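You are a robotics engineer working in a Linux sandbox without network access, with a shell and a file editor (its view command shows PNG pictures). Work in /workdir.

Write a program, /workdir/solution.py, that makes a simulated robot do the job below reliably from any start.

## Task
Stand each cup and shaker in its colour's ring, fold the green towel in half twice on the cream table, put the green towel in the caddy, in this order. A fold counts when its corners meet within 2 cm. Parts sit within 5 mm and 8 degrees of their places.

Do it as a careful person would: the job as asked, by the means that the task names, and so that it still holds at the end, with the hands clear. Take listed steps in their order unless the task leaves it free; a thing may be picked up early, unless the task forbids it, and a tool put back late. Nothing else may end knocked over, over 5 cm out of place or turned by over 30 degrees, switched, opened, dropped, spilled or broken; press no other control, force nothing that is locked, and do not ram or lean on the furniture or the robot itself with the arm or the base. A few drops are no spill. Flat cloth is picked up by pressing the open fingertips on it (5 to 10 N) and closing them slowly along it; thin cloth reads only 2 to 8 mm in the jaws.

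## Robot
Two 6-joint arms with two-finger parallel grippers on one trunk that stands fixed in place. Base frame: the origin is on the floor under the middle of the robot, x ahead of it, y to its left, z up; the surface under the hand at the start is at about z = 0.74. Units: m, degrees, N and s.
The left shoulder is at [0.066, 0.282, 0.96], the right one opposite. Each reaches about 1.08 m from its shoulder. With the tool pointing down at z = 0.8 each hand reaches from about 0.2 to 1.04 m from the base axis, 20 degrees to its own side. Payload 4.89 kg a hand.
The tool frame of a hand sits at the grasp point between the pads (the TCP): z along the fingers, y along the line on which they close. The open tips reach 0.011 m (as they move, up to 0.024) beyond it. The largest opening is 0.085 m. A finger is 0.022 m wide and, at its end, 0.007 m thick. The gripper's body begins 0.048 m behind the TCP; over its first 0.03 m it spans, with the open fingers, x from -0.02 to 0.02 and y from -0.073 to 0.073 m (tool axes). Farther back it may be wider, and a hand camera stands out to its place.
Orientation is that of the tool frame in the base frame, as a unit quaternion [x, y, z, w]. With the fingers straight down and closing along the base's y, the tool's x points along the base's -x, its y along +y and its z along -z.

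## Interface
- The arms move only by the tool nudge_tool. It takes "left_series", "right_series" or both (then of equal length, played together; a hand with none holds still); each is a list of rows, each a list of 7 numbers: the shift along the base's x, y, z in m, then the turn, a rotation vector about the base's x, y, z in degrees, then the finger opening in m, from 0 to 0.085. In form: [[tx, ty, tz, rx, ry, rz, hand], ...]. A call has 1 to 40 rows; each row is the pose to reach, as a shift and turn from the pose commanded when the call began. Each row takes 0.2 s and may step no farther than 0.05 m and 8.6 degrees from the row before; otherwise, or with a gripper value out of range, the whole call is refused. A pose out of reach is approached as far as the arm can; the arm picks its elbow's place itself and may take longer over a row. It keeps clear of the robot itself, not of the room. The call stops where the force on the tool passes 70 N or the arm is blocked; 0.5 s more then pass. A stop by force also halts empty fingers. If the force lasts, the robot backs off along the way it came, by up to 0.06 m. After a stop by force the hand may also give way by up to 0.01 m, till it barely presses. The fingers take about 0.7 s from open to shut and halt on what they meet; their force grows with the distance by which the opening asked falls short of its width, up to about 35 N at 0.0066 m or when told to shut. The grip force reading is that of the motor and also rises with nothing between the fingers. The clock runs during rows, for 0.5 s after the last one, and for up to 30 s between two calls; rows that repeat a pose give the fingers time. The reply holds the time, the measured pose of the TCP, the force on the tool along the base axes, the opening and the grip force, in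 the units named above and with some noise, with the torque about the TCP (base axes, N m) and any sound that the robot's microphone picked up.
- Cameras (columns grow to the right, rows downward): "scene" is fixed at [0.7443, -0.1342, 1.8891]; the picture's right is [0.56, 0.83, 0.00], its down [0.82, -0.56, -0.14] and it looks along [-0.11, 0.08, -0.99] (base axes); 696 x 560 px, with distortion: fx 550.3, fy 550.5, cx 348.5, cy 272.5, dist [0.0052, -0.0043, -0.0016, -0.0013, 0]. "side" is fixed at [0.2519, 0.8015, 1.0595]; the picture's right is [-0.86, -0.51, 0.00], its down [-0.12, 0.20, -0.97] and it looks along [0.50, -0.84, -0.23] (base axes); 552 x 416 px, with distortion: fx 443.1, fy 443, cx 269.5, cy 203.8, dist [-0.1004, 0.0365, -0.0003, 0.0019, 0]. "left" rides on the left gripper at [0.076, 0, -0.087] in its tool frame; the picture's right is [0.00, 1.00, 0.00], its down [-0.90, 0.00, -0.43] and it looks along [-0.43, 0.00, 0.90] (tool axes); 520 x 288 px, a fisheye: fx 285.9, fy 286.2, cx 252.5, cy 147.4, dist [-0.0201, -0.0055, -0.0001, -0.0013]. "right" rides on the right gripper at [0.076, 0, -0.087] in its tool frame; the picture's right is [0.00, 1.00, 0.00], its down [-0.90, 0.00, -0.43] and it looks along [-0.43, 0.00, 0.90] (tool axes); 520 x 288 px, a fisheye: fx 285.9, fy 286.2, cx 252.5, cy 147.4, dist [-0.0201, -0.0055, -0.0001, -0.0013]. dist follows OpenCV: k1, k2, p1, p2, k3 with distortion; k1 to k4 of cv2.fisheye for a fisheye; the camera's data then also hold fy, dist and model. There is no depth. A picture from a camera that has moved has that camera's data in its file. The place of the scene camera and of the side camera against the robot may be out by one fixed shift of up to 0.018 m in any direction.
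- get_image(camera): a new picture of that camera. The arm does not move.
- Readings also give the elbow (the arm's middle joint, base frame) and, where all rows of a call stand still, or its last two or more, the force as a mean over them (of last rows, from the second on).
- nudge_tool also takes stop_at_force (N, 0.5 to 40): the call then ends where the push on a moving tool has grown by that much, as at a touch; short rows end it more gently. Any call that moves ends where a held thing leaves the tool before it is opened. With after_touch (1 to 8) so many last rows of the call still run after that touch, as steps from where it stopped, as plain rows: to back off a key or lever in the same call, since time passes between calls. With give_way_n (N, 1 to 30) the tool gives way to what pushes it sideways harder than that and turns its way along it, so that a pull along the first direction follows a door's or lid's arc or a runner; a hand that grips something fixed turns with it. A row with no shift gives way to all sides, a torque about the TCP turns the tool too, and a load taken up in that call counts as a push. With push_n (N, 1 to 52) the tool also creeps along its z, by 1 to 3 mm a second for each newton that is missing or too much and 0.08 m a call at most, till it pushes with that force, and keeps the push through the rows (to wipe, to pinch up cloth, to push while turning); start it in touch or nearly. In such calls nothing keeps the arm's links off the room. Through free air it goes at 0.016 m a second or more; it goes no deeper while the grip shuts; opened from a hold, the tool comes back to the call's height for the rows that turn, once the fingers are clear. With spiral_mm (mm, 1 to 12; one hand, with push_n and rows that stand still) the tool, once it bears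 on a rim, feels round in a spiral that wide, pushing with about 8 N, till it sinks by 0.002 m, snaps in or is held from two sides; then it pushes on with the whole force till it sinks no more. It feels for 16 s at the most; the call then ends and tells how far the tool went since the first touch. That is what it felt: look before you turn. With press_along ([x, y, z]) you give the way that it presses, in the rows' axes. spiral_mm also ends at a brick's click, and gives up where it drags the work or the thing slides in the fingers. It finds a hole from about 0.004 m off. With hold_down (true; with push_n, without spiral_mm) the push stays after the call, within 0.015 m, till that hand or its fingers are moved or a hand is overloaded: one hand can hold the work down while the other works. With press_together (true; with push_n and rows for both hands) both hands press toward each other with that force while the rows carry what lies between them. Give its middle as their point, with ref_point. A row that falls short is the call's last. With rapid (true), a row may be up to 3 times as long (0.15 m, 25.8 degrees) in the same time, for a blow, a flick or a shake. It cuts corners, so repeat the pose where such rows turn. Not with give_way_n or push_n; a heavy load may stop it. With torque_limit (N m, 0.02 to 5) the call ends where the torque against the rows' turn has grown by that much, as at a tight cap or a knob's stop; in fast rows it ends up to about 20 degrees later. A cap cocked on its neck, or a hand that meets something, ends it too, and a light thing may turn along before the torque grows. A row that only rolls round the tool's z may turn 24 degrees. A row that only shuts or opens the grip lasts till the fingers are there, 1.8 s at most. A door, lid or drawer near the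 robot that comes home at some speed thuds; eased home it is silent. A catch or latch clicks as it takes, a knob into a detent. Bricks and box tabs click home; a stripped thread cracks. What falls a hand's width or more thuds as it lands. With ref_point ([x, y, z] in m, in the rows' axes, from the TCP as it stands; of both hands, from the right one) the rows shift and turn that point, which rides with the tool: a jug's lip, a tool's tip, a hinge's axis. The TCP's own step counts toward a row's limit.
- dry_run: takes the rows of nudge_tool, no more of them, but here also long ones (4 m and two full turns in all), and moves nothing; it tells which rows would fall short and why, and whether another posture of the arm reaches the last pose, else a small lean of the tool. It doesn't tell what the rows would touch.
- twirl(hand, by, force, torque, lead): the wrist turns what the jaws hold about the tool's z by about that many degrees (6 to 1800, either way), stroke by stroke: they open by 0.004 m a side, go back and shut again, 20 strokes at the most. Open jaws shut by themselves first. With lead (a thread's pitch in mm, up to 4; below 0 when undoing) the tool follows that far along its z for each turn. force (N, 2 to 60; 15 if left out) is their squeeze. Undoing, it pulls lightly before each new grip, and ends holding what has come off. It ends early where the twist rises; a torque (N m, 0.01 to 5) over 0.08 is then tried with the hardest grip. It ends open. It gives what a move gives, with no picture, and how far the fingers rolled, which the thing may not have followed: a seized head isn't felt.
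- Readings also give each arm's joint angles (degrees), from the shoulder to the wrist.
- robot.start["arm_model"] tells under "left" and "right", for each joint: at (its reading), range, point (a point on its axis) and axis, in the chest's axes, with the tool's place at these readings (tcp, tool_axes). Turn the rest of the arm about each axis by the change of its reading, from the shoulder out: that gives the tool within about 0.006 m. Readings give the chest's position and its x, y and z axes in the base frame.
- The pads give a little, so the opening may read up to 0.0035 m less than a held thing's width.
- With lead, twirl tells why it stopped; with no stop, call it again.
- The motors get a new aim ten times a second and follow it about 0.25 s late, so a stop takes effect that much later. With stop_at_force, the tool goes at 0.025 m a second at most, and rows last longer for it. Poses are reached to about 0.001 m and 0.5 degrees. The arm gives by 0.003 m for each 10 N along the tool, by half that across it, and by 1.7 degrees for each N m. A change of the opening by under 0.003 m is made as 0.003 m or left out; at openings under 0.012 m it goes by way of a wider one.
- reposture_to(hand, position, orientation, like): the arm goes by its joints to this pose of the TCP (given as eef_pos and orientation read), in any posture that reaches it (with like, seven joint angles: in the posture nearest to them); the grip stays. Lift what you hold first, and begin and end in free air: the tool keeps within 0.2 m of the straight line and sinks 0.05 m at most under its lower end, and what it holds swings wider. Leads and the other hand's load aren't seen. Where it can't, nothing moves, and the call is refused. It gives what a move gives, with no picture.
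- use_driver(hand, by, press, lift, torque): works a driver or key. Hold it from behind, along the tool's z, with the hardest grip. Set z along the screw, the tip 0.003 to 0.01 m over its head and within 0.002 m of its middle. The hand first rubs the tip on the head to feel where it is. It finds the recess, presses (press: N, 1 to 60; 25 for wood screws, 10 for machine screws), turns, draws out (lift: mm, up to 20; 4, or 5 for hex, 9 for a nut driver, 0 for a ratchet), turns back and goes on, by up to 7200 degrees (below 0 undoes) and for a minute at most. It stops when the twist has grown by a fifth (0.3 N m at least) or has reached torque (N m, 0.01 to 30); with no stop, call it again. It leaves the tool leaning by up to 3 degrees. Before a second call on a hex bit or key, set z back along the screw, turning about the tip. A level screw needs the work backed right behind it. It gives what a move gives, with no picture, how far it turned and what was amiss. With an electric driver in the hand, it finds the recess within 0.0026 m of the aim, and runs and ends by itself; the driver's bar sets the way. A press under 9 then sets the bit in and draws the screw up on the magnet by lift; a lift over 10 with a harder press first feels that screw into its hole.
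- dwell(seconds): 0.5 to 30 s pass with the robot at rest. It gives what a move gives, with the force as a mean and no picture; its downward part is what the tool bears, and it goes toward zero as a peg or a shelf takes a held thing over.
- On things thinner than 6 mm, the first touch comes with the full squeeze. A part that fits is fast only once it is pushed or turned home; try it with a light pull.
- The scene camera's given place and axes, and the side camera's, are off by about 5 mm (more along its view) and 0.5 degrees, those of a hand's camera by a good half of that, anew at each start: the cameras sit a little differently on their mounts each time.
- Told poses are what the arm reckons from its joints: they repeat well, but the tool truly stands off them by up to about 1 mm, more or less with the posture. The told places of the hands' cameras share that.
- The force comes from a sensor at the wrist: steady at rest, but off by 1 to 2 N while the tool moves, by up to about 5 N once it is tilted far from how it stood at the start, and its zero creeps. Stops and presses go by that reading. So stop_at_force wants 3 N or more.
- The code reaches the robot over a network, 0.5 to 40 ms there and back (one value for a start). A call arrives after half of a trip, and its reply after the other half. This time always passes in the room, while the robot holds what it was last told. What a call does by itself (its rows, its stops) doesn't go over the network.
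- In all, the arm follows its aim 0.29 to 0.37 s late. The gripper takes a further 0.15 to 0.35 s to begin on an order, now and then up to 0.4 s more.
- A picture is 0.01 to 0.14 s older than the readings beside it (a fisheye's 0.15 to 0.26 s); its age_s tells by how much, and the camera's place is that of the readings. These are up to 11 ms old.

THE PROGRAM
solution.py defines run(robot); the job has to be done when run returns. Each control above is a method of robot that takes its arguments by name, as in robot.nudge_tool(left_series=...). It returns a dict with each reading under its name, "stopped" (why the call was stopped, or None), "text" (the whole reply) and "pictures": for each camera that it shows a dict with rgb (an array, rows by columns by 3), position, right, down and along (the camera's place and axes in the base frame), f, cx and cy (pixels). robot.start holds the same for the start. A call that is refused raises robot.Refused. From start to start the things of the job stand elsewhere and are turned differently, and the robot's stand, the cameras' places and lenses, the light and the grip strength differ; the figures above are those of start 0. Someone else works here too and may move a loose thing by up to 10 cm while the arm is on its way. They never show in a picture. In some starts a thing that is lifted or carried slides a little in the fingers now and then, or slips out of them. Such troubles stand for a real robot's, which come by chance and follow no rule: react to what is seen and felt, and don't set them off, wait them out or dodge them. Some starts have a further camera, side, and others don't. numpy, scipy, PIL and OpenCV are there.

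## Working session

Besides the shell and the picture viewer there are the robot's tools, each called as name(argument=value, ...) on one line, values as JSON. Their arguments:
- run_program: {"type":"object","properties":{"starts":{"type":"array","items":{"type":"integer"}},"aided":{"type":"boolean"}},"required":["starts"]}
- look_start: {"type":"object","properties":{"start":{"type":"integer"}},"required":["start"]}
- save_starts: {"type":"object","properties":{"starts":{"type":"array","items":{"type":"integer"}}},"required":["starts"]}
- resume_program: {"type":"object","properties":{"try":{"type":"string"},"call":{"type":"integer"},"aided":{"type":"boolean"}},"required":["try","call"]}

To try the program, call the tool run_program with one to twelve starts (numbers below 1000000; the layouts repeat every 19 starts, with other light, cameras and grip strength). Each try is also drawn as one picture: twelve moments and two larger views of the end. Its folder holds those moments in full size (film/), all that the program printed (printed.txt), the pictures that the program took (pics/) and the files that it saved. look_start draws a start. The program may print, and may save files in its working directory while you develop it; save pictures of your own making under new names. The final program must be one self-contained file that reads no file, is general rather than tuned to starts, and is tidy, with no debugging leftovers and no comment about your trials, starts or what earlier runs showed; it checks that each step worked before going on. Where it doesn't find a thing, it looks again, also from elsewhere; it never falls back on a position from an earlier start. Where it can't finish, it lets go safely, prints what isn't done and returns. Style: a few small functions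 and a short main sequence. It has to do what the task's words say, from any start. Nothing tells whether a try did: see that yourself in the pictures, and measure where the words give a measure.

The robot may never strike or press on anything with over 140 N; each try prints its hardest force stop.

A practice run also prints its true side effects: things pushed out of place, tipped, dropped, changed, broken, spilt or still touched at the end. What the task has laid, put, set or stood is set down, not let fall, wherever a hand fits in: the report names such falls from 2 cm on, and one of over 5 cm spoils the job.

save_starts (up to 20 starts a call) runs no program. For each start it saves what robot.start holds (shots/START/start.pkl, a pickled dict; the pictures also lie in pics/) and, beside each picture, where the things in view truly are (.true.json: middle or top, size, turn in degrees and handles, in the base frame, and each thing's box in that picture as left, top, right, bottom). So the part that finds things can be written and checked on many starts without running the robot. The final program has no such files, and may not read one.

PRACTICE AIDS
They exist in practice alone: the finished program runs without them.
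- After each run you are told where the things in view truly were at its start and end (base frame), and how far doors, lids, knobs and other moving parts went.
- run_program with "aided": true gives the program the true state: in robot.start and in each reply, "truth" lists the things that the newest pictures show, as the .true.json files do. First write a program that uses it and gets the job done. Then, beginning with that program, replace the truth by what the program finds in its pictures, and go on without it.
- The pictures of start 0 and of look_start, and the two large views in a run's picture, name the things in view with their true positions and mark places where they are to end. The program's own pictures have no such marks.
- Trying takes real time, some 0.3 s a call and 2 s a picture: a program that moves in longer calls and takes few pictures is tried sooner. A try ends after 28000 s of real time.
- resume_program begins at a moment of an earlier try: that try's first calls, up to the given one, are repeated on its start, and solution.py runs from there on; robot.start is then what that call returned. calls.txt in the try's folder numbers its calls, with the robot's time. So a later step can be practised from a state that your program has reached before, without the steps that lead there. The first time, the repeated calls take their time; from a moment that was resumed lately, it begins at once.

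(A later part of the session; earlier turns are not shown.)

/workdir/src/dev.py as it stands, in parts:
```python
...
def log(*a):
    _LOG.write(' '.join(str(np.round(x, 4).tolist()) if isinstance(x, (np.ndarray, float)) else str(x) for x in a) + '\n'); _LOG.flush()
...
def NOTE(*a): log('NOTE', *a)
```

run_program(starts=[96,101,104,108,111,113,78,90,76,91,93,81], aided=true)

```text
start 96: the program ran to its end; ended at 596 s after 313 calls; force stops 0; side effects: none; picture: runs/029_start96/film.png
truly, at the start (base frame, m): red picnic cup middle [0.777, 0.386, 0.783], turned -91.0 degrees; yellow picnic cup middle [0.607, 0.389, 0.783], turned -91.0 degrees; blue picnic cup middle [0.862, 0.384, 0.783], turned -91.0 degrees; orange picnic cup middle [0.698, 0.363, 0.783], turned 80.0 degrees; salt shaker middle [0.691, 0.303, 0.784], turned -91.0 degrees; pepper shaker middle [0.864, 0.27, 0.784], turned -142.0 degrees; herb shaker middle [0.632, 0.297, 0.784], turned -155.0 degrees; spice shaker middle [0.796, 0.312, 0.784], turned 156.0 degrees; green towel middle [0.699, -0.051, 0.763], its own corners [[0.741, 0.027, 0.741], [0.79, -0.123, 0.742], [0.714, -0.108, 0.81], [0.62, 0.071, 0.742]], 24% lying open; cream table top [0.639, -0.039, 0.74], turned 90.0 degrees; caddy top [0.642, -0.429, 0.746], turned -90.0 degrees; cup board middle [0.734, 0.347, 0.744], turned -91.0 degrees; caddy middle [0.704, -0.429, 0.758], turned -90.0 degrees
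truly, at the end (base frame, m): red picnic cup middle [0.777, 0.386, 0.783], turned -91.0 degrees; yellow picnic cup middle [0.607, 0.389, 0.783], turned -91.0 degrees; blue picnic cup middle [0.862, 0.384, 0.783], turned -91.0 degrees; orange picnic cup middle [0.698, 0.363, 0.783], turned 80.0 degrees; salt shaker middle [0.691, 0.303, 0.784], turned -91.0 degrees; pepper shaker middle [0.864, 0.27, 0.784], turned -142.0 degrees; herb shaker middle [0.632, 0.297, 0.784], turned -155.0 degrees; spice shaker middle [0.796, 0.312, 0.784], turned 156.0 degrees; green towel middle [0.44, -0.038, 0.749], its own corners [[0.382, 0.099, 0.741], [0.383, 0.003, 0.741], [0.291, -0.028, 0.742], [0.385, 0.107, 0.747]], 33% lying open; cream table top [0.639, -0.039, 0.74], turned 90.0 degrees; caddy top [0.642, -0.429, 0.746], turned -90.0 degrees; cup board middle [0.734, 0.347, 0.744], turned -91.0 degrees
Trying again: the towel's corners do not meet

start 101: the program ran to its end; ended at 441 s after 211 calls; force stops 0; side effects: none; picture: runs/029_start101/film.png
truly, at the start (base frame, m): red picnic cup middle [0.752, 0.282, 0.783], turned 172.0 degrees; yellow picnic cup middle [0.597, 0.221, 0.783], turned -82.0 degrees; blue picnic cup middle [0.849, 0.258, 0.783], turned -82.0 degrees; orange picnic cup middle [0.681, 0.234, 0.783], turned -82.0 degrees; salt shaker middle [0.721, 0.122, 0.784], turned 34.0 degrees; pepper shaker middle [0.877, 0.199, 0.784], turned 68.0 degrees; herb shaker middle [0.781, 0.209, 0.784], turned -1.0 degrees; spice shaker middle [0.812, 0.161, 0.784], turned -55.0 degrees; green towel middle [0.725, -0.101, 0.762], its own corners [[0.782, -0.037, 0.741], [0.8, -0.18, 0.745], [0.739, -0.14, 0.799], [0.705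, 0.039, 0.741]], 24% lying open; cream table top [0.639, -0.189, 0.74], turned 90.0 degrees; caddy top [0.642, -0.579, 0.746], turned -90.0 degrees
truly, at the end (base frame, m): red picnic cup middle [0.752, 0.282, 0.783], turned 172.0 degrees; yellow picnic cup middle [0.597, 0.221, 0.783], turned -82.0 degrees; blue picnic cup middle [0.849, 0.258, 0.783], turned -82.0 degrees; orange picnic cup middle [0.681, 0.234, 0.783], turned -82.0 degrees; salt shaker middle [0.721, 0.122, 0.784], turned 34.0 degrees; pepper shaker middle [0.877, 0.199, 0.784], turned 68.0 degrees; herb shaker middle [0.781, 0.209, 0.784], turned -1.0 degrees; spice shaker middle [0.812, 0.161, 0.784], turned -55.0 degrees; green towel middle [0.651, -0.603, 0.751], its own corners [[0.577, -0.482, 0.749], [0.582, -0.481, 0.747], [0.583, -0.487, 0.756], [0.576, -0.487, 0.752]], 25% lying open; cream table top [0.639, -0.189, 0.74], turned 90.0 degrees; caddy top [0.642, -0.579, 0.746], turned -90.0 degrees; caddy middle [0.704, -0.579, 0.758], turned -90.0 degrees; cup board middle [0.729, 0.2, 0.744], turned -82.0 degrees; green outlet valve middle [0.689, 0.515, 0.757], turned -90.0 degrees
Not done: the red cup is not in its ring; the yellow cup is not in its ring; the blue cup is not in its ring; the orange cup is not in its ring; the purple shaker is not in its ring; the green shaker is not in its ring; the black shaker is not in its ring; the white shaker is not in its ring

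start 104: the program ran to its end; ended at 387 s after 206 calls; force stops 0; side effects: none; picture: runs/029_start104/film.png
truly, at the start (base frame, m): red picnic cup middle [0.695, 0.433, 0.783], turned -87.0 degrees; yellow picnic cup middle [0.525, 0.425, 0.783], turned -87.0 degrees; blue picnic cup middle [0.829, 0.475, 0.781], turned 171.0 degrees; orange picnic cup middle [0.603, 0.463, 0.783], turned -147.0 degrees; salt shaker middle [0.583, 0.34, 0.784], turned 91.0 degrees; pepper shaker middle [0.805, 0.372, 0.784], turned -115.0 degrees; herb shaker middle [0.529, 0.34, 0.784], turned -87.0 degrees; spice shaker middle [0.666, 0.344, 0.784], turned 165.0 degrees; green towel middle [0.657, 0.007, 0.762], its own corners [[0.661, 0.093, 0.741], [0.773, -0.023, 0.744], [0.706, -0.024, 0.791], [0.544, 0.117, 0.741]], 25% lying open; cream table top [0.589, 0.011, 0.74], turned 90.0 degrees; caddy top [0.592, -0.379, 0.746], turned -90.0 degrees; caddy middle [0.654, -0.379, 0.758], turned -90.0 degrees; cup board middle [0.655, 0.391, 0.744], turned -87.0 degrees
truly, at the end (base frame, m): red picnic cup middle [0.695, 0.433, 0.783], turned -87.0 degrees; yellow picnic cup middle [0.525, 0.425, 0.783], turned -87.0 degrees; blue picnic cup middle [0.829, 0.475, 0.781], turned 171.0 degrees; orange picnic cup middle [0.603, 0.463, 0.783], turned -147.0 degrees; salt shaker middle [0.583, 0.34, 0.784], turned 91.0 degrees; pepper shaker middle [0.805, 0.372, 0.784], turned -115.0 degrees; herb shaker middle [0.529, 0.34, 0.784], turned -87.0 degrees; spice shaker middle [0.666, 0.344, 0.784], turned 165.0 degrees; green towel middle [0.6, -0.391, 0.75], its own corners [[0.531, -0.276, 0.761], [0.523, -0.273, 0.751], [0.523, -0.274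, 0.749], [0.53, -0.273, 0.747]], 25% lying open; cream table top [0.589, 0.011, 0.74], turned 90.0 degrees; caddy top [0.592, -0.379, 0.746], turned -90.0 degrees; cup board middle [0.655, 0.391, 0.744], turned -87.0 degrees; caddy middle [0.654, -0.379, 0.758], turned -90.0 degrees; green outlet valve middle [0.639, 0.715, 0.757], turned -90.0 degrees; chrome valve cover middle [0.709, 0.715, 0.759], turned -90.0 degrees
Not done: the red cup is not in its ring; the yellow cup is not in its ring; the blue cup is not in its ring; the orange cup is not in its ring; the purple shaker is not in its ring; the green shaker is not in its ring; the black shaker is not in its ring; the white shaker is not in its ring

start 108: the program ran to its end; ended at 588 s after 279 calls; force stops 0; side effects: picnic towel is still touched; picture: runs/029_start108/film.png
truly, at the start (base frame, m): red picnic cup middle [0.863, 0.195, 0.783], turned -108.0 degrees; yellow picnic cup middle [0.716, 0.298, 0.781], turned 87.0 degrees; blue picnic cup middle [0.96, 0.195, 0.783], turned -67.0 degrees; orange picnic cup middle [0.782, 0.221, 0.783], turned -108.0 degrees; salt shaker middle [0.726, 0.168, 0.784], turned -7.0 degrees; pepper shaker middle [0.625, 0.093, 0.756], turned -18.0 degrees; herb shaker middle [0.784, 0.129, 0.784], turned -180.0 degrees; spice shaker middle [0.689, 0.127, 0.784], turned 79.0 degrees; green towel middle [0.798, -0.204, 0.763], its own corners [[0.803, -0.128, 0.741], [0.911, -0.25, 0.743], [0.806, -0.22, 0.797], [0.715, -0.073, 0.741]], 26% lying open; cream table top [0.739, -0.189, 0.74], turned 90.0 degrees; caddy top [0.742, -0.579, 0.746], turned -90.0 degrees; cup board middle [0.81, 0.17, 0.744], turned -108.0 degrees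; caddy middle [0.804, -0.579, 0.758], turned -90.0 degrees
truly, at the end (base frame, m): red picnic cup middle [0.863, 0.195, 0.783], turned -108.0 degrees; yellow picnic cup middle [0.716, 0.298, 0.781], turned 87.0 degrees; blue picnic cup middle [0.96, 0.195, 0.783], turned -67.0 degrees; orange picnic cup middle [0.782, 0.221, 0.783], turned -108.0 degrees; salt shaker middle [0.726, 0.168, 0.784], turned -7.0 degrees; pepper shaker middle [0.623, 0.094, 0.756], turned -18.0 degrees; herb shaker middle [0.784, 0.129, 0.784], turned -180.0 degrees; spice shaker middle [0.689, 0.127, 0.784], turned 79.0 degrees; green towel middle [0.528, -0.11, 0.751], its own corners [[0.454, 0.177, 0.794], [0.656, -0.233, 0.741], [0.503, -0.397, 0.742], [0.709, 0.028, 0.741]], 55% lying open; cream table top [0.739, -0.189, 0.74], turned 90.0 degrees; caddy top [0.742, -0.579, 0.746], turned -90.0 degrees; cup board middle [0.81, 0.17, 0.744], turned -108.0 degrees; caddy middle [0.804, -0.579, 0.758], turned -90.0 degrees
Trying again: the towel slipped
Trying again: the towel's corners do not meet

start 111: the program ran to its end; ended at 457 s after 222 calls; force stops 0; side effects: none; picture: runs/029_start111/film.png
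truly, at the start (base frame, m): red picnic cup middle [0.808, 0.441, 0.783], turned -93.0 degrees; yellow picnic cup middle [0.643, 0.475, 0.783], turned 62.0 degrees; blue picnic cup middle [0.886, 0.468, 0.783], turned 85.0 degrees; orange picnic cup middle [0.723, 0.445, 0.783], turned -93.0 degrees; salt shaker middle [0.604, 0.344, 0.784], turned 178.0 degrees; pepper shaker middle [0.901, 0.324, 0.784], turned -94.0 degrees; herb shaker middle [0.668, 0.385, 0.784], turned -135.0 degrees; spice shaker middle [0.749, 0.356, 0.784], turned 178.0 degrees; green towel middle [0.728, 0.09, 0.761], its own corners [[0.751, 0.156, 0.741], [0.797, -0.001, 0.744], [0.744, 0.038, 0.791], [0.709, 0.222, 0.741]], 23% lying open; cream table top [0.689, 0.011, 0.74], turned 90.0 degrees; caddy top [0.692, -0.379, 0.746], turned -90.0 degrees; cup board middle [0.764, 0.403, 0.744], turned -93.0 degrees; caddy middle [0.754, -0.379, 0.758], turned -90.0 degrees
truly, at the end (base frame, m): red picnic cup middle [0.808, 0.441, 0.783], turned -93.0 degrees; yellow picnic cup middle [0.643, 0.475, 0.783], turned 62.0 degrees; blue picnic cup middle [0.886, 0.468, 0.783], turned 85.0 degrees; orange picnic cup middle [0.723, 0.445, 0.783], turned -93.0 degrees; salt shaker middle [0.604, 0.344, 0.784], turned 178.0 degrees; pepper shaker middle [0.901, 0.324, 0.784], turned -94.0 degrees; herb shaker middle [0.668, 0.385, 0.784], turned -135.0 degrees; spice shaker middle [0.749, 0.356, 0.784], turned 178.0 degrees; green towel middle [0.697, -0.405, 0.751], its own corners [[0.606, -0.296, 0.752], [0.615, -0.296, 0.757], [0.613, -0.293, 0.747], [0.609, -0.297, 0.75]], 25% lying open; cream table top [0.689, 0.011, 0.74], turned 90.0 degrees; caddy top [0.692, -0.379, 0.746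], turned -90.0 degrees; cup board middle [0.764, 0.403, 0.744], turned -93.0 degrees; caddy middle [0.754, -0.379, 0.758], turned -90.0 degrees
Not done: the red cup is not in its ring; the yellow cup is not in its ring; the blue cup is not in its ring; the orange cup is not in its ring; the purple shaker is not in its ring; the green shaker is not in its ring; the black shaker is not in its ring; the white shaker is not in its ring

start 113: the program ran to its end; ended at 476 s after 237 calls; force stops 0; side effects: picnic towel is still touched; picture: runs/029_start113/film.png
truly, at the start (base frame, m): red picnic cup middle [0.792, 0.348, 0.783], turned -86.0 degrees; yellow picnic cup middle [0.622, 0.336, 0.783], turned -86.0 degrees; blue picnic cup middle [0.877, 0.354, 0.783], turned -86.0 degrees; orange picnic cup middle [0.714, 0.37, 0.783], turned 17.0 degrees; salt shaker middle [0.885, 0.179, 0.756], turned 6.0 degrees; pepper shaker middle [0.853, 0.285, 0.784], turned -85.0 degrees; herb shaker middle [0.603, 0.238, 0.784], turned -141.0 degrees; spice shaker middle [0.775, 0.257, 0.784], turned 176.0 degrees; green towel middle [0.729, -0.004, 0.762], its own corners [[0.798, 0.04, 0.766], [0.796, -0.101, 0.743], [0.74, -0.066, 0.791], [0.713, 0.144, 0.741]], 23% lying open; cream table top [0.639, -0.089, 0.74], turned 90.0 degrees; caddy top [0.642, -0.479, 0.746], turned -90.0 degrees; caddy middle [0.704, -0.479, 0.758], turned -90.0 degrees; green outlet valve middle [0.689, 0.615, 0.757], turned -90.0 degrees; yellow ball cage middle [0.689, 0.695, 0.759], turned -90.0 degrees
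truly, at the end (base frame, m): red picnic cup middle [0.792, 0.348, 0.783], turned -86.0 degrees; yellow picnic cup middle [0.622, 0.336, 0.783], turned -86.0 degrees; blue picnic cup middle [0.877, 0.354, 0.783], turned -86.0 degrees; orange picnic cup middle [0.714, 0.37, 0.783], turned 17.0 degrees; salt shaker middle [0.885, 0.179, 0.756], turned 6.0 degrees; pepper shaker middle [0.853, 0.285, 0.784], turned -85.0 degrees; herb shaker middle [0.603, 0.238, 0.784], turned -141.0 degrees; spice shaker middle [0.775, 0.257, 0.784], turned 176.0 degrees; green towel middle [0.415, 0.012, 0.764], its own corners [[0.38, -0.242, 0.741], [0.397, 0.059, 0.758], [0.423, 0.101, 0.788], [0.406, -0.094, 0.744]], 26% lying open; cream table top [0.639, -0.089, 0.74], turned 90.0 degrees; caddy top [0.642, -0.479, 0.746], turned -90.0 degrees; cup board middle [0.753, 0.305, 0.744], turned -86.0 degrees
Trying again: the towel does not come to lie flat

start 78: the program ran to its end; ended at 551 s after 271 calls; force stops 0; side effects: none; picture: runs/029_start78/film.png
truly, at the start (base frame, m): red picnic cup middle [0.702, 0.319, 0.783], turned -93.0 degrees; yellow picnic cup middle [0.532, 0.327, 0.783], turned -93.0 degrees; blue picnic cup middle [0.773, 0.338, 0.783], turned 85.0 degrees; orange picnic cup middle [0.617, 0.323, 0.783], turned -93.0 degrees; salt shaker middle [0.582, 0.25, 0.784], turned -10.0 degrees; pepper shaker middle [0.787, 0.21, 0.784], turned 5.0 degrees; herb shaker middle [0.528, 0.242, 0.784], turned -93.0 degrees; spice shaker middle [0.721, 0.255, 0.784], turned 70.0 degrees; green towel middle [0.665, -0.093, 0.762], its own corners [[0.695, -0.024, 0.741], [0.749, -0.178, 0.744], [0.688, -0.136, 0.783], [0.649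, 0.045, 0.741]], 25% lying open; cream table top [0.589, -0.139, 0.74], turned 90.0 degrees; caddy top [0.592, -0.529, 0.746], turned -90.0 degrees; yellow ball cage middle [0.639, 0.645, 0.759], turned -90.0 degrees; green outlet valve middle [0.639, 0.565, 0.757], turned -90.0 degrees; blue valve ball middle [0.639, 0.725, 0.762], turned -90.0 degrees; caddy middle [0.654, -0.529, 0.758], turned -90.0 degrees; chrome valve cover middle [0.709, 0.565, 0.759], turned -90.0 degrees
truly, at the end (base frame, m): red picnic cup middle [0.702, 0.319, 0.783], turned -93.0 degrees; yellow picnic cup middle [0.532, 0.327, 0.783], turned -93.0 degrees; blue picnic cup middle [0.773, 0.338, 0.783], turned 85.0 degrees; orange picnic cup middle [0.617, 0.323, 0.783], turned -93.0 degrees; salt shaker middle [0.582, 0.25, 0.784], turned -10.0 degrees; pepper shaker middle [0.787, 0.21, 0.784], turned 5.0 degrees; herb shaker middle [0.528, 0.242, 0.784], turned -93.0 degrees; spice shaker middle [0.721, 0.255, 0.784], turned 70.0 degrees; green towel middle [0.757, -0.144, 0.751], its own corners [[0.839, -0.328, 0.742], [0.705, -0.002, 0.741], [0.769, 0.111, 0.745], [0.631, -0.171, 0.753]], 32% lying open; cream table top [0.589, -0.139, 0.74], turned 90.0 degrees; caddy top [0.592, -0.529, 0.746], turned -90.0 degrees; cup board middle [0.658, 0.281, 0.744], turned -93.0 degrees; caddy middle [0.654, -0.529, 0.758], turned -90.0 degrees
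Trying again: the towel's corners do not meet

start 90: the program ran to its end; ended at 497 s after 261 calls; force stops 0; side effects: none; picture: runs/029_start90/film.png
truly, at the start (base frame, m): red picnic cup middle [0.851, 0.435, 0.78], turned -95.0 degrees; yellow picnic cup middle [0.632, 0.379, 0.783], turned -90.0 degrees; blue picnic cup middle [0.923, 0.336, 0.783], turned 165.0 degrees; orange picnic cup middle [0.717, 0.379, 0.783], turned -90.0 degrees; salt shaker middle [0.843, 0.334, 0.784], turned -51.0 degrees; pepper shaker middle [0.853, 0.265, 0.784], turned 49.0 degrees; herb shaker middle [0.647, 0.281, 0.784], turned -128.0 degrees; spice shaker middle [0.778, 0.303, 0.784], turned 177.0 degrees; green towel middle [0.713, -0.018, 0.763], its own corners [[0.761, 0.041, 0.748], [0.789, -0.111, 0.743], [0.644, -0.105, 0.741], [0.691, 0.13, 0.741]], 27% lying open; cream table top [0.689, -0.039, 0.74], turned 90.0 degrees; caddy top [0.692, -0.429, 0.746], turned -90.0 degrees; cup board middle [0.76, 0.339, 0.744], turned -90.0 degrees
truly, at the end (base frame, m): red picnic cup middle [0.851, 0.435, 0.78], turned -95.0 degrees; yellow picnic cup middle [0.632, 0.379, 0.783], turned -90.0 degrees; blue picnic cup middle [0.923, 0.336, 0.783], turned 165.0 degrees; orange picnic cup middle [0.717, 0.379, 0.783], turned -90.0 degrees; salt shaker middle [0.843, 0.334, 0.784], turned -51.0 degrees; pepper shaker middle [0.853, 0.265, 0.784], turned 49.0 degrees; herb shaker middle [0.647, 0.281, 0.784], turned -128.0 degrees; spice shaker middle [0.778, 0.303, 0.784], turned 177.0 degrees; green towel middle [0.695, -0.453, 0.75], its own corners [[0.604, -0.346, 0.751], [0.608, -0.343, 0.75], [0.609, -0.345, 0.753],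 [0.603, -0.351, 0.753]], 26% lying open; cream table top [0.689, -0.039, 0.74], turned 90.0 degrees; caddy top [0.692, -0.429, 0.746], turned -90.0 degrees; cup board middle [0.76, 0.339, 0.744], turned -90.0 degrees; caddy middle [0.754, -0.429, 0.758], turned -90.0 degrees
Not done: the red cup is not in its ring; the yellow cup is not in its ring; the blue cup is not in its ring; the orange cup is not in its ring; the purple shaker is not in its ring; the green shaker is not in its ring; the black shaker is not in its ring; the white shaker is not in its ring

start 76: the program ran to its end; ended at 286 s after 154 calls; force stops 0; side effects: none; picture: runs/029_start76/film.png
truly, at the start (base frame, m): red picnic cup middle [0.746, 0.391, 0.783], turned -90.0 degrees; yellow picnic cup middle [0.576, 0.391, 0.783], turned -90.0 degrees; blue picnic cup middle [0.885, 0.379, 0.78], turned 60.0 degrees; orange picnic cup middle [0.661, 0.391, 0.783], turned -90.0 degrees; salt shaker middle [0.726, 0.213, 0.756], turned -1.0 degrees; pepper shaker middle [0.842, 0.274, 0.784], turned 76.0 degrees; herb shaker middle [0.576, 0.306, 0.784], turned -90.0 degrees; spice shaker middle [0.778, 0.325, 0.784], turned 13.0 degrees; green towel middle [0.666, 0.052, 0.762], its own corners [[0.666, 0.12, 0.741], [0.765, -0.012, 0.743], [0.693, 0.018, 0.794], [0.605, 0.182, 0.741]], 24% lying open; cream table top [0.639, -0.039, 0.74], turned 90.0 degrees; caddy top [0.642, -0.429, 0.746], turned -90.0 degrees; cup board middle [0.704, 0.351, 0.744], turned -90.0 degrees; caddy middle [0.704, -0.429, 0.758], turned -90.0 degrees
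truly, at the end (base frame, m): red picnic cup middle [0.746, 0.391, 0.783], turned -90.0 degrees; yellow picnic cup middle [0.576, 0.391, 0.783], turned -90.0 degrees; blue picnic cup middle [0.885, 0.379, 0.78], turned 60.0 degrees; orange picnic cup middle [0.661, 0.391, 0.783], turned -90.0 degrees; salt shaker middle [0.726, 0.213, 0.756], turned -1.0 degrees; pepper shaker middle [0.842, 0.274, 0.784], turned 76.0 degrees; herb shaker middle [0.576, 0.306, 0.784], turned -90.0 degrees; spice shaker middle [0.778, 0.325, 0.784], turned 13.0 degrees; green towel middle [0.651, -0.45, 0.751], its own corners [[0.585, -0.331, 0.754], [0.577, -0.332, 0.75], [0.58, -0.326, 0.75], [0.586, -0.324, 0.747]], 25% lying open; cream table top [0.639, -0.039, 0.74], turned 90.0 degrees; caddy top [0.642, -0.429, 0.746], turned -90.0 degrees; cup board middle [0.704, 0.351, 0.744], turned -90.0 degrees; caddy middle [0.704, -0.429, 0.758], turned -90.0 degrees; green outlet valve middle [0.689, 0.665, 0.757], turned -90.0 degrees
Not done: the red cup is not in its ring; the yellow cup is not in its ring; the blue cup is not in its ring; the orange cup is not in its ring; the purple shaker is not in its ring; the green shaker is not in its ring; the black shaker is not in its ring; the white shaker is not in its ring

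start 91: the program ran to its end; ended at 297 s after 157 calls; force stops 0; side effects: none; picture: runs/029_start91/film.png
truly, at the start (base frame, m): red picnic cup middle [0.696, 0.241, 0.783], turned -90.0 degrees; yellow picnic cup middle [0.526, 0.241, 0.783], turned -90.0 degrees; blue picnic cup middle [0.786, 0.279, 0.783], turned -106.0 degrees; orange picnic cup middle [0.611, 0.241, 0.783], turned -90.0 degrees; salt shaker middle [0.584, 0.143, 0.784], turned -25.0 degrees; pepper shaker middle [0.877, 0.181, 0.756], turned -89.0 degrees; herb shaker middle [0.681, 0.18, 0.784], turned -6.0 degrees; spice shaker middle [0.7, 0.061, 0.756], turned 0.0 degrees; green towel middle [0.642, -0.162, 0.763], its own corners [[0.692, -0.101, 0.741], [0.713, -0.262, 0.744], [0.642, -0.201, 0.808], [0.671, -0.01, 0.741]], 26% lying open; cream table top [0.589, -0.189, 0.74], turned 90.0 degrees; caddy top [0.592, -0.579, 0.746], turned -90.0 degrees; cup board middle [0.654, 0.201, 0.744], turned -90.0 degrees; caddy middle [0.654, -0.579, 0.758], turned -90.0 degrees
truly, at the end (base frame, m): red picnic cup middle [0.696, 0.241, 0.783], turned -90.0 degrees; yellow picnic cup middle [0.526, 0.241, 0.783], turned -90.0 degrees; blue picnic cup middle [0.786, 0.279, 0.783], turned -106.0 degrees; orange picnic cup middle [0.611, 0.241, 0.783], turned -90.0 degrees; salt shaker middle [0.584, 0.143, 0.784], turned -25.0 degrees; pepper shaker middle [0.877, 0.181, 0.756], turned -89.0 degrees; herb shaker middle [0.681, 0.18, 0.784], turned -6.0 degrees; spice shaker middle [0.7, 0.061, 0.756], turned 0.0 degrees; green towel middle [0.595, -0.605, 0.751], its own corners [[0.504, -0.498, 0.749], [0.513, -0.492, 0.747], [0.509, -0.499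, 0.755], [0.502, -0.5, 0.751]], 25% lying open; cream table top [0.589, -0.189, 0.74], turned 90.0 degrees; caddy top [0.592, -0.579, 0.746], turned -90.0 degrees; cup board middle [0.654, 0.201, 0.744], turned -90.0 degrees; caddy middle [0.654, -0.579, 0.758], turned -90.0 degrees; green outlet valve middle [0.639, 0.515, 0.757], turned -90.0 degrees; chrome valve cover middle [0.709, 0.515, 0.759], turned -90.0 degrees; yellow ball cage middle [0.639, 0.595, 0.759], turned -90.0 degrees
Not done: the red cup is not in its ring; the yellow cup is not in its ring; the blue cup is not in its ring; the orange cup is not in its ring; the purple shaker is not in its ring; the green shaker is not in its ring; the black shaker is not in its ring; the white shaker is not in its ring

start 93: the program ran to its end; ended at 334 s after 185 calls; force stops 0; side effects: none; picture: runs/029_start93/film.png
truly, at the start (base frame, m): red picnic cup middle [0.804, 0.231, 0.783], turned 40.0 degrees; yellow picnic cup middle [0.53, 0.365, 0.783], turned 92.0 degrees; blue picnic cup middle [0.832, 0.336, 0.781], turned -83.0 degrees; orange picnic cup middle [0.611, 0.341, 0.783], turned -90.0 degrees; salt shaker middle [0.644, 0.259, 0.784], turned 55.0 degrees; pepper shaker middle [0.726, 0.168, 0.756], turned -1.0 degrees; herb shaker middle [0.562, 0.246, 0.784], turned -162.0 degrees; spice shaker middle [0.439, 0.243, 0.756], turned 90.0 degrees; green towel middle [0.657, -0.046, 0.763], its own corners [[0.651, 0.027, 0.741], [0.771, -0.084, 0.744], [0.692, -0.078, 0.8], [0.536, 0.056, 0.741]], 26% lying open; cream table top [0.589, -0.089, 0.74], turned 90.0 degrees; caddy top [0.592, -0.479, 0.746], turned -90.0 degrees; cup board middle [0.654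, 0.301, 0.744], turned -90.0 degrees; caddy middle [0.654, -0.479, 0.758], turned -90.0 degrees
truly, at the end (base frame, m): red picnic cup middle [0.804, 0.231, 0.783], turned 40.0 degrees; yellow picnic cup middle [0.53, 0.365, 0.783], turned 92.0 degrees; blue picnic cup middle [0.832, 0.336, 0.781], turned -83.0 degrees; orange picnic cup middle [0.611, 0.341, 0.783], turned -90.0 degrees; salt shaker middle [0.644, 0.259, 0.784], turned 55.0 degrees; pepper shaker middle [0.726, 0.168, 0.756], turned -1.0 degrees; herb shaker middle [0.562, 0.246, 0.784], turned -162.0 degrees; spice shaker middle [0.439, 0.228, 0.756], turned -90.0 degrees; green towel middle [0.597, -0.488, 0.75], its own corners [[0.521, -0.373, 0.754], [0.513, -0.374, 0.75], [0.513, -0.375, 0.749], [0.523, -0.37, 0.747]], 26% lying open; cream table top [0.589, -0.089, 0.74], turned 90.0 degrees; caddy top [0.592, -0.479, 0.746], turned -90.0 degrees; cup board middle [0.654, 0.301, 0.744], turned -90.0 degrees; caddy middle [0.654, -0.479, 0.758], turned -90.0 degrees; green outlet valve middle [0.639, 0.615, 0.757], turned -90.0 degrees; chrome valve cover middle [0.709, 0.615, 0.759], turned -90.0 degrees
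Not done: the red cup is not in its ring; the yellow cup is not in its ring; the blue cup is not in its ring; the orange cup is not in its ring; the purple shaker is not in its ring; the green shaker is not in its ring; the black shaker is not in its ring; the white shaker is not in its ring

start 81: the program ran to its end; ended at 301 s after 168 calls; force stops 0; side effects: none; picture: runs/029_start81/film.png
truly, at the start (base frame, m): red picnic cup middle [0.745, 0.447, 0.78], turned -172.0 degrees; yellow picnic cup middle [0.621, 0.416, 0.783], turned 117.0 degrees; blue picnic cup middle [0.842, 0.447, 0.78], turned 84.0 degrees; orange picnic cup middle [0.731, 0.355, 0.783], turned 177.0 degrees; salt shaker middle [0.798, 0.376, 0.784], turned -165.0 degrees; pepper shaker middle [0.803, 0.211, 0.756], turned 1.0 degrees; herb shaker middle [0.482, 0.288, 0.756], turned -90.0 degrees; spice shaker middle [0.737, 0.225, 0.756], turned 2.0 degrees; green towel middle [0.708, -0.006, 0.759], its own corners [[0.734, 0.066, 0.741], [0.815, -0.035, 0.745], [0.74, -0.05, 0.791], [0.621, 0.097, 0.742]], 24% lying open; cream table top [0.639, -0.039, 0.74], turned 90.0 degrees; caddy top [0.642, -0.429, 0.746], turned -90.0 degrees; caddy middle [0.704, -0.429, 0.758], turned -90.0 degrees; cup board middle [0.704, 0.351, 0.744], turned -90.0 degrees
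truly, at the end (base frame, m): red picnic cup middle [0.745, 0.447, 0.78], turned -172.0 degrees; yellow picnic cup middle [0.621, 0.416, 0.783], turned 117.0 degrees; blue picnic cup middle [0.842, 0.447, 0.78], turned 84.0 degrees; orange picnic cup middle [0.731, 0.355, 0.783], turned 177.0 degrees; salt shaker middle [0.798, 0.376, 0.784], turned -165.0 degrees; pepper shaker middle [0.803, 0.211, 0.756], turned 1.0 degrees; herb shaker middle [0.482, 0.208, 0.756], turned -90.0 degrees; spice shaker middle [0.737, 0.225, 0.756], turned 2.0 degrees; green towel middle [0.652, -0.456, 0.751], its own corners [[0.566, -0.348, 0.752], [0.57, -0.347, 0.755], [0.575, -0.338, 0.747], [0.569, -0.346, 0.751]], 25% lying open; cream table top [0.639, -0.039, 0.74], turned 90.0 degrees; caddy top [0.642, -0.429, 0.746], turned -90.0 degrees; cup board middle [0.704, 0.351, 0.744], turned -90.0 degrees; caddy middle [0.704, -0.429, 0.758], turned -90.0 degrees; green outlet valve middle [0.689, 0.665, 0.757], turned -90.0 degrees
Not done: the red cup is not in its ring; the yellow cup is not in its ring; the blue cup is not in its ring; the orange cup is not in its ring; the purple shaker is not in its ring; the green shaker is not in its ring; the black shaker is not in its ring; the white shaker is not in its ring
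```

```bash
cd /workdir; cat > sm.sh <<'EOF'
#!/bin/bash
# summary of towel stages
r=$1; shift
for d in ${@:-$(ls -d runs/${r}_start* | sed 's/.*start//')}; do echo "--- $d"; grep -E '^(NOTE span|STATE|NOTE edge .* (T|unroll) |NOTE edge 90|PRINT Try|AGAIN|TOWEL|ENOUGH|IRON)' runs/${r}_start$d/log.txt | sed 's/NOTE //; s/, / /g' | cut -c1-150; done
EOF
chmod +x sm.sh; ./sm.sh 029
```

```text
--- 101
span 0.474 [428 35 289 496] [265 508 379 27]
span 0.2871 [433 35 297 526] [530 310 51 431]
edge 180 T 328 area 0.90 true [454 398 332 314 509 557] z [9 3 0 6]
edge -90.0 unroll 423 area 0.90 true [454 398 332 314 509 557] z [9 3 0 6]
edge 90 turn_over 328 area 0.86 true [436 320 333 322 459 531] z [0 0 0 0]
STATE 0 T area 0.90 [3 17 1 3] [-50 -2 -50 6] true [371 370 337 329 497 499] z [0 3 7 0]
STATE 0 T area 0.88 [2 4 1 2] [-62 0 -54 4] true [375 369 330 336 502 496] z [2 0 1 2]
STATE 1 T area 0.99 [5 5 5 5] [4 -3 4 -3] true [3 4 338 335 336 336] z [0 2 5 1]
STATE 2 T area 1.00 [5 4 4 6] [-4 5 -6 5] true [8 4 4 10 7 10] z [2 0 8 5]
STATE 2 check_stowed area 0.91 [10 5 1 2] [-3 -11 -30 5] true [5 8 6 11 10 10] z [8 6 15 11]
TOWEL DONE [5 8 6 11 10 10] [[-2 2 -2] [3 3 -4] [4 -3 5] [-3 -3 1]]
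--- 104
span 0.4736 [264 508 384 61] [417 37 283 501]
span 0.2881 [300 540 443 61] [54 433 532 313]
edge 180 T 333 area 0.90 true [417 436 277 337 530 519] z [0 0 0 0]
edge -90.0 unroll 422 area 0.90 true [417 436 277 337 530 519] z [0 0 0 0]
edge 90 turn_over 328 area 0.87 true [337 409 326 332 476 516] z [3 0 0 0]
STATE 0 T area 0.86 [2 5 5 3] [-67 7 -75 -1] true [346 370 325 336 485 489] z [9 0 0 11]
STATE 0 T area 0.90 [3 8 5 2] [-52 8 -52 1] true [366 374 331 332 500 494] z [8 2 2 8]
STATE 1 T area 1.02 [3 6 3 4] [7 4 7 2] true [12 12 330 335 337 328] z [10 0 0 10]
STATE 2 T area 1.03 [4 6 7 4] [0 7 0 7] true [12 10 14 3 13 13] z [13 3 1 0]
STATE 2 check_stowed area 0.97 [6 6 1 3] [-1 -5 -14 7] true [13 7 14 2 15 8] z [20 10 8 6]
TOWEL DONE [13 7 14 2 15 8] [[4 -2 9] [-4 1 -1] [-4 0 -3] [3 1 -5]]
--- 108
span 0.4736 [426 44 292 516] [256 509 375 56]
PRINT Trying again: the towel slipped
span 0.3583 [58 263 218 257] [409 333 169 264]
span 0.4716 [59 390 514 257] [523 286 42 353]
span 0.2615 [57 394 511 264] [304 492 434 35]
edge 180 T 336 area 0.76 true [393 449 290 336 550 495] z [4 0 6 1]
edge -90.0 unroll 445 area 0.76 true [393 449 290 336 550 495] z [4 0 6 1]
edge 90 turn_over 320 area 0.93 true [473 417 314 328 556 540] z [9 0 0 1]
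STATE 0 T area 0.88 [1 2 5 1] [-61 -1 -54 -1] true [371 372 328 331 497 496] z [2 0 2 2]
STATE 1 T area 0.99 [9 10 6 1] [14 -4 2 -10] true [8 10 336 335 343 328] z [0 2 5 0]
PRINT Trying again: the towel's corners do not meet
span 0.4736 [42 438 538 266] [514 250 95 434]
ENOUGH
--- 111
span 0.4728 [251 511 371 65] [440 45 297 498]
span 0.2573 [274 491 407 72] [57 434 466 266]
edge 180 T 264 area 0.74 true [441 358 254 236 460 473] z [0 0 9 0]
edge -90.0 unroll 434 area 0.74 true [441 358 254 236 460 473] z [0 0 9 0]
edge 90 turn_over 326 area 0.86 true [367 437 271 334 506 495] z [0 0 0 7]
STATE 0 T area 0.86 [2 7 4 14] [-75 6 -66 4] true [331 357 327 333 468 485] z [5 6 0 3]
STATE 0 T area 0.88 [15 2 2 8] [-56 5 -56 2] true [364 357 335 308 490 475] z [0 1 5 0]
STATE 0 T area 0.89 [6 3 1 6] [-57 4 -56 8] true [373 373 333 333 501 500] z [4 6 0 3]
STATE 1 T area 1.00 [5 6 1 7] [6 -4 4 0] true [9 4 336 334 339 330] z [1 8 2 0]
STATE 2 T area 1.00 [5 3 5 6] [-6 1 -6 9] true [10 5 7 11 13 8] z [4 10 0 2]
STATE 2 check_stowed area 0.94 [10 4 1 1] [-3 -10 -20 8] true [10 6 4 11 9 9] z [11 16 6 9]
TOWEL DONE [10 6 4 11 9 9] [[-5 -1 1] [4 -1 6] [2 3 -4] [-2 -2 -1]]
--- 113
span 0.4736 [42 427 447 273] [516 204 40 433]
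span 0.2002 [414 68 175 506] [475 200 38 467]
edge 180 T 325 area 0.75 true [325 451 330 143 429 450] z [0 1 19 0]
edge 90.0 unroll 358 area 0.75 true [325 451 330 143 429 450] z [0 1 19 0]
edge 90 turn_over 275 area 0.65 true [209 348 287 243 390 362] z [0 0 0 0]
STATE 0 T area 0.67 [3 11 0 4] [-70 -54 -100 -76] true [351 282 316 253 438 409] z [8 0 0 3]
STATE 0 T area 0.70 [9 6 4 7] [-64 -62 -61 -66] true [355 353 231 219 417 422] z [3 2 4 1]
STATE 0 T area 0.68 [3 5 24 6] [-62 -63 -74 -63] true [304 366 208 173 390 377] z [3 0 0 5]
STATE 0 T area 0.77 [1 6 3 7] [-57 -2 -51 -78] true [372 363 325 202 409 482] z [0 2 3 21]
PRINT Trying again: the towel does not come to lie flat
span 0.3868 [424 162 44 277] [49 412 346 287]
ENOUGH
--- 76
span 0.4736 [254 506 377 47] [442 64 290 514]
span 0.2695 [288 504 410 54] [57 434 482 295]
edge 180 T 334 area 0.81 true [405 426 304 338 510 538] z [1 0 0 0]
STATE 0 T area 0.88 [4 4 1 6] [-52 -4 -57 5] true [373 366 335 334 497 500] z [1 2 1 0]
STATE 1 T area 1.01 [3 6 2 4] [2 4 -1 4] true [3 3 334 337 337 334] z [3 0 0 1]
STATE 2 T area 1.02 [5 1 3 4] [1 -1 -2 9] true [7 11 10 4 5 12] z [6 3 2 0]
STATE 2 check_stowed area 0.94 [11 16 1 3] [10 -16 -27 10] true [9 7 10 7 8 12] z [13 9 9 6]
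TOWEL DONE [9 7 10 7 8 12] [[3 -3 4] [-5 -4 0] [-2 2 0] [4 4 -3]]
--- 78
span 0.4744 [265 499 372 45] [412 57 292 513]
span 0.274 [292 506 404 46] [57 434 495 295]
edge 180 T 336 area 0.86 true [395 425 318 337 508 541] z [0 0 0 1]
STATE 0 T area 0.89 [1 3 6 4] [-50 0 -52 4] true [373 374 331 337 498 504] z [10 2 2 0]
STATE 1 T area 1.01 [5 6 2 1] [6 5 3 -4] true [11 11 334 337 338 333] z [11 1 0 1]
STATE 2 T area 1.24 [107 18 4 5] [41 17 -3 104] true [155 90 13 63 97 148] z [11 2 0 0]
PRINT Trying again: the towel's corners do not meet
span 0.4736 [482 274 43 343] [40 405 513 317]
span 0.3028 [420 272 44 319] [281 188 327 60]
edge 180 T 371 area 0.26 true [195 331 216 259 432 101] z [28 2 0 0]
STATE 0 T area 0.35 [5 37 1 70] [-355 -89 10 -41] true [323 350 197 265 414 148] z [27 12 0 14]
STATE 0 T area 0.29 [0 0 24 10] [-190 -146 -74 -204] true [323 266 248 109 421 162] z [3 14 5 13]
ENOUGH
--- 81
span 0.4741 [262 519 385 57] [421 53 283 495]
span 0.2816 [299 538 450 61] [55 430 531 288]
edge 180 T 334 area 0.88 true [442 451 279 338 545 539] z [0 0 0 0]
STATE 0 T area 0.87 [7 3 16 0] [-49 10 -52 -22] true [373 369 328 334 493 502] z [0 1 8 0]
STATE 0 T area 0.86 [6 3 3 7] [-56 -6 -61 1] true [364 375 325 338 491 502] z [10 0 0 2]
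STATE 1 T area 0.97 [4 1 2 1] [2 -10 2 -10] true [9 8 332 337 332 338] z [0 4 1 0]
STATE 2 T area 0.98 [8 6 4 5] [-5 5 -12 3] true [6 8 5 13 13 8] z [4 8 0 3]
STATE 2 check_stowed area 0.95 [13 6 1 2] [1 -9 -24 12] true [5 11 4 13 14 4] z [11 14 6 10]
TOWEL DONE [5 11 4 13 14 4] [[-4 -3 1] [0 -2 4] [5 7 -4] [-1 -1 0]]
--- 90
span 0.4325 [246 484 403 59] [418 96 218 458]
span 0.4538 [243 502 424 45] [430 95 221 494]
span 0.4723 [240 494 426 43] [449 51 204 511]
span 0.1861 [495 201 31 434] [452 52 192 477]
edge 180 T 182 area 0.61 true [449 363 222 157 520 358] z [0 0 2 5]
edge 90.0 unroll 461 area 0.61 true [449 363 222 157 520 358] z [0 0 2 5]
edge 90 turn_over 303 area 0.74 true [411 401 117 300 474 416] z [0 0 8 0]
STATE 0 T area 0.88 [1 8 1 4] [-55 6 -59 0] true [372 375 322 332 500 493] z [4 0 0 2]
STATE 1 T area 0.98 [7 8 3 3] [0 -1 0 -4] true [7 72 289 331 334 286] z [0 2 0 0]
STATE 2 T area 0.99 [9 3 3 3] [-8 2 -8 6] true [5 6 5 9 5 10] z [2 0 5 4]
STATE 2 check_stowed area 0.94 [9 5 0 2] [-3 -7 -20 3] true [5 8 5 4 5 10] z [10 9 12 12]
TOWEL DONE [5 8 5 4 5 10] [[-2 0 -1] [2 3 -2] [3 1 1] [-3 -5 1]]
--- 91
span 0.4736 [429 59 288 509] [262 512 376 59]
span 0.2881 [447 59 299 538] [534 318 52 431]
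edge 180 T 339 area 0.90 true [468 398 336 311 512 564] z [0 0 0 0]
STATE 0 T area 0.88 [3 3 1 4] [-59 1 -56 1] true [374 374 334 335 500 504] z [4 0 0 2]
STATE 1 T area 0.98 [5 9 1 2] [4 -5 5 -7] true [4 6 337 334 335 336] z [0 1 5 0]
STATE 2 T area 1.01 [7 8 4 5] [-2 5 -8 5] true [11 7 4 11 7 14] z [2 0 8 4]
STATE 2 check_stowed area 0.94 [11 9 1 2] [-2 -9 -24 11] true [11 8 3 11 8 14] z [8 6 14 10]
TOWEL DONE [11 8 3 11 8 14] [[-3 -1 -1] [6 5 -3] [2 -2 5] [-5 -3 1]]
--- 93
span 0.4746 [278 513 379 53] [395 56 294 509]
span 0.2868 [299 538 445 59] [53 431 532 318]
edge 180 T 336 area 0.91 true [399 458 304 337 511 555] z [0 0 0 0]
STATE 0 T area 0.89 [3 1 11 2] [-55 4 -51 1] true [374 366 332 335 494 502] z [1 2 8 0]
STATE 0 T area 0.86 [2 4 2 1] [-55 6 -92 -1] true [346 370 330 338 480 499] z [8 0 0 2]
STATE 0 T area 0.90 [8 5 2 2] [-51 6 -52 0] true [373 372 333 335 500 501] z [1 2 8 0]
STATE 1 T area 1.03 [6 6 4 4] [6 5 4 4] true [5 5 335 338 338 335] z [5 0 0 0]
STATE 2 T area 1.04 [6 4 6 4] [5 4 1 9] true [8 13 12 3 8 15] z [7 3 1 0]
STATE 2 check_stowed area 0.97 [7 3 1 2] [1 -6 -16 7] true [9 11 8 1 10 11] z [13 9 8 6]
TOWEL DONE [9 11 8 1 10 11] [[3 0 4] [-5 -1 0] [-5 -2 -1] [5 3 -3]]
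--- 96
span 0.473 [270 513 382 53] [403 57 284 513]
span 0.2895 [297 539 442 55] [54 433 534 322]
edge 180 T 336 area 0.91 true [405 457 305 338 517 556] z [0 0 0 0]
edge -90.0 unroll 424 area 0.91 true [405 457 305 338 517 556] z [0 0 0 0]
edge 90 turn_over 328 area 0.88 true [331 463 315 332 469 543] z [0 0 0 0]
STATE 0 T area 0.88 [2 3 2 4] [-58 5 -66 6] true [373 358 328 336 502 486] z [3 0 0 2]
STATE 1 T area 0.99 [2 4 3 5] [3 -4 8 -4] true [1 3 333 336 336 333] z [2 3 1 0]
STATE 2 T area 1.49 [11 15 50 89] [56 53 112 50] true [236 181 167 7 242 176] z [3 3 0 0]
PRINT Trying again: the towel's corners do not meet
span 0.473 [394 39 260 514] [280 478 418 57]
span 0.3021 [449 39 324 550] [530 301 60 430]
edge 180 T 334 area 0.93 true [451 412 336 304 522 551] z [0 0 0 1]
STATE 0 T area 0.86 [3 6 2 6] [-50 -2 -89 7] true [350 375 333 333 483 500] z [1 0 3 3]
STATE 0 T area 0.87 [5 7 8 3] [-67 0 -57 6] true [364 356 336 329 490 490] z [0 2 1 3]
STATE 1 T area 1.02 [5 3 3 3] [4 -1 8 3] true [9 13 338 332 341 329] z [1 0 0 6]
ENOUGH
```

```bash
cd /workdir && cat f2b.py | head -50; python3 f2b.py '029_*'; grep -E 'NOTE (hang|laid)' runs/029_start{78,96,76,91}/log.txt | cut -c1-200
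```

```text
import sys,re,glob,numpy as np,ast
def unit(v): return v/np.linalg.norm(v)
rows=[]
for g in sys.argv[1:]:
  for run in sorted(glob.glob('runs/'+g)):
    L=open(run+'/log.txt').read().split('\n')
    for i,l in enumerate(L):
        if not l.startswith('NOTE hang'): continue
        h=np.array(ast.literal_eval(l[10:]))
        if h[:,2].mean()<-225 and abs(h[:,1]).mean()>140: continue
        # back to the closing call
        j=i
        while j>0:
            w=re.findall(r'\| (l|r) \[([^\]]*)\] F\[([^\]]*)\] w([\d.]+)',L[j])
            if len(w)==2 and float(w[0][3])>0.03: break
            j-=1
        P={a:np.array(eval(b)) for a,b,_,_ in w}; W0=float(w[0][3])
        ws=[]
        for m in L[j+1:i]:
            w=re.findall(r'\| (l|r) \[([^\]]*)\] F\[([^\]]*)\] w([\d.]+)',m)
            if len(w)==2: ws.append((round(float(w[0][3])*1e3,1),np.linalg.norm(np.array(eval(w[0][1]))-np.array(eval(w[1][1])))*1e3, np.array(eval(w[0][2]))-np.array(eval(w[1][2]))))
        k=j
        while not (' pic ' in L[k] and '[[' in L[k]): k-=1
        c=np.array(ast.literal_eval(re.search(r'\[\[.*\]\]',L[k]).group(0)))
        if np.linalg.norm(c[0]-c[1])>0.06: continue
        v=unit(P['l'][:2]-P['r'][:2]); u=np.array([v[1],-v[0]])
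        lay=sorted([(0,3),(1,2)],key=lambda e:c[list(e),2].mean())
        out=[]
        for e in lay:
            a,b=c[e[0],:2],c[e[1],:2]; n=unit(np.array([-(b-a)[1],(b-a)[0]])); n*=np.sign(n@v)
            out.append('%s inset %5.1f along %5.1f len %3.0f'%(e,1e3*(a-P['l'][:2])@n,1e3*((a+b)/2-P['l'][:2])@u,1e3*np.linalg.norm(a-b)))
        miss=(h[:,1]<70).sum()>=2
        print(run[5:].ljust(12),'MISS' if miss else 'ok  ','w0 %.0f'%(W0*1e3),'low',out[0],'| top',out[1],'| span %.0f'%(1e3*np.linalg.norm(P['l']-P['r'])),[(a,round(b)) for a,b,_ in ws[:1]+ws[-1:]],np.round(ws[-1][2],1))
029_start101 ok   w0 51 low (0, 3) inset   9.6 along   1.5 len 338 | top (1, 2) inset   8.9 along   1.6 len 335 | span 206 [(4.3, 207), (4.1, 206)] [-0.2  0.4  2.3]
029_start104 ok   w0 52 low (1, 2) inset  12.2 along   1.9 len 335 | top (0, 3) inset   9.4 along  -2.4 len 330 | span 212 [(6.0, 212), (4.7, 214)] [-5.6 -1.5  0.3]
029_start111 ok   w0 52 low (0, 3) inset  10.5 along  -1.2 len 336 | top (1, 2) inset   9.5 along   3.4 len 334 | span 208 [(3.5, 207), (3.1, 206)] [ 1.8 -1.3 -4.2]
029_start76  ok   w0 51 low (1, 2) inset  10.3 along   1.3 len 337 | top (0, 3) inset  10.3 along  -0.1 len 334 | span 215 [(6.5, 215), (4.7, 215)] [-1.7  2.5  0.4]
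029_start78  MISS w0 51 low (1, 2) inset   6.9 along   3.7 len 337 | top (0, 3) inset  13.8 along   1.3 len 334 | span 211 [(3.0, 211), (3.0, 210)] [-6.1 -1.  -1.3]
029_start81  ok   w0 52 low (0, 3) inset   6.3 along   1.8 len 332 | top (1, 2) inset  13.0 along  -1.4 len 337 | span 199 [(4.5, 199), (3.9, 199)] [ 1.4 -0.3  2.8]
029_start90  ok   w0 52 low (0, 3) inset -18.8 along  25.2 len 289 | top (1, 2) inset   8.9 along  -0.7 len 331 | span 206 [(6.7, 207), (6.0, 207)] [ 0.5 -1.5  5. ]
029_start91  ok   w0 52 low (0, 3) inset   8.5 along   2.6 len 337 | top (1, 2) inset  11.3 along   3.2 len 334 | span 204 [(3.6, 204), (3.6, 204)] [ 0.9  1.8 -1.4]
029_start93  ok   w0 52 low (1, 2) inset   9.8 along   0.1 len 338 | top (0, 3) inset  12.3 along  -1.0 len 335 | span 214 [(6.0, 214), (4.4, 214)] [ 0.2 -2.3  0.7]
029_start96  MISS w0 51 low (0, 3) inset  11.1 along  -1.3 len 333 | top (1, 2) inset  10.4 along   0.2 len 336 | span 205 [(2.6, 206), (2.6, 205)] [-1.6 -0.7 -0.1]
029_start96  MISS w0 52 low (1, 2) inset   4.4 along  -4.3 len 332 | top (0, 3) inset  11.1 along   1.6 len 338 | span 211 [(3.8, 210), (3.2, 210)] [-2.4 -0.8  0.5]
runs/029_start78/log.txt:NOTE hang [[-46, -166, -230], [-10, -161, -241], [-2, 171, -239], [-26, 167, -239]]
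runs/029_start78/log.txt:NOTE laid [[-235, -154, 12], [-232, -154, 1], [-215, 184, 0], [-225, 180, 1]] [3.0, -13.0] [28.0, -28.0]
runs/029_start78/log.txt:NOTE hang [[-61, 120, -147], [-52, 4, -204], [8, 42, -205], [-15, 117, -163]]
runs/029_start78/log.txt:NOTE laid [[-163, 121, 11], [-250, -6, 2], [-201, 33, 0], [-164, 115, 0]] [60.0, 0.0] [60.0, 0.0]
runs/029_start96/log.txt:NOTE hang [[-28, -169, -237], [-34, -168, -234], [-40, 169, -233], [-10, 163, -240]]
runs/029_start96/log.txt:NOTE laid [[-233, -165, 2], [-233, -165, 3], [-230, 170, 1], [-231, 168, 0]] [15.0, -21.0] [28.0, -28.0]
runs/029_start96/log.txt:NOTE hang [[-85, -18, -208], [-43, 109, -151], [-22, 113, -165], [78, -68, -205]]
runs/029_start96/log.txt:NOTE laid [[-297, -82, 2], [-165, 114, 3], [-162, 119, 0], [-132, -59, 0]] [60.0, 0.0] [60.0, 0.0]
runs/029_start96/log.txt:NOTE hang [[-15, 169, -230], [-19, 160, -240], [-20, -170, -237], [-42, -166, -232]]
runs/029_start96/log.txt:NOTE laid [[-232, 173, 1], [-230, 163, 0], [-225, -168, 0], [-236, -165, 6]] [15.0, -21.0] [28.0, -28.0]
runs/029_start96/log.txt:NOTE hang [[-28, 109, -165], [30, 13, -205], [-72, -14, -204], [-47, 111, -154]]
runs/029_start96/log.txt:NOTE laid [[-167, 109, 0], [-165, 13, 0], [-257, -18, 1], [-164, 117, 6]] [60.0, 0.0] [60.0, -0.0]
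runs/029_start76/log.txt:NOTE hang [[-34, -168, -231], [-4, -164, -240], [3, 167, -240], [-32, 167, -234]]
runs/029_start76/log.txt:NOTE laid [[-235, -164, 3], [-236, -164, 0], [-231, 173, 0], [-232, 170, 1]] [15.0, -21.0] [28.0, -28.0]
runs/029_start76/log.txt:NOTE hang [[-54, 119, -151], [-31, 119, -166], [-30, 120, -166], [-18, 117, -166]]
runs/029_start76/log.txt:NOTE laid [[-168, 121, 6], [-173, 118, 3], [-171, 121, 2], [-162, 117, 0]] [60.0, 0.0] [60.0, 0.0]
runs/029_start91/log.txt:NOTE hang [[-6, 170, -241], [-36, 171, -233], [-36, -162, -231], [-3, -163, -242]]
runs/029_start91/log.txt:NOTE laid [[-219, 180, 0], [-223, 179, 1], [-235, -155, 5], [-233, -157, 0]] [4.0, -4.0] [28.0, -28.0]
runs/029_start91/log.txt:NOTE hang [[-30, 111, -166], [-24, 113, -165], [-60, 109, -148], [-33, 109, -157]]
runs/029_start91/log.txt:NOTE laid [[-168, 112, 2], [-158, 115, 0], [-166, 114, 7], [-171, 111, 4]] [60.0, -0.0] [60.0, 0.0]
```

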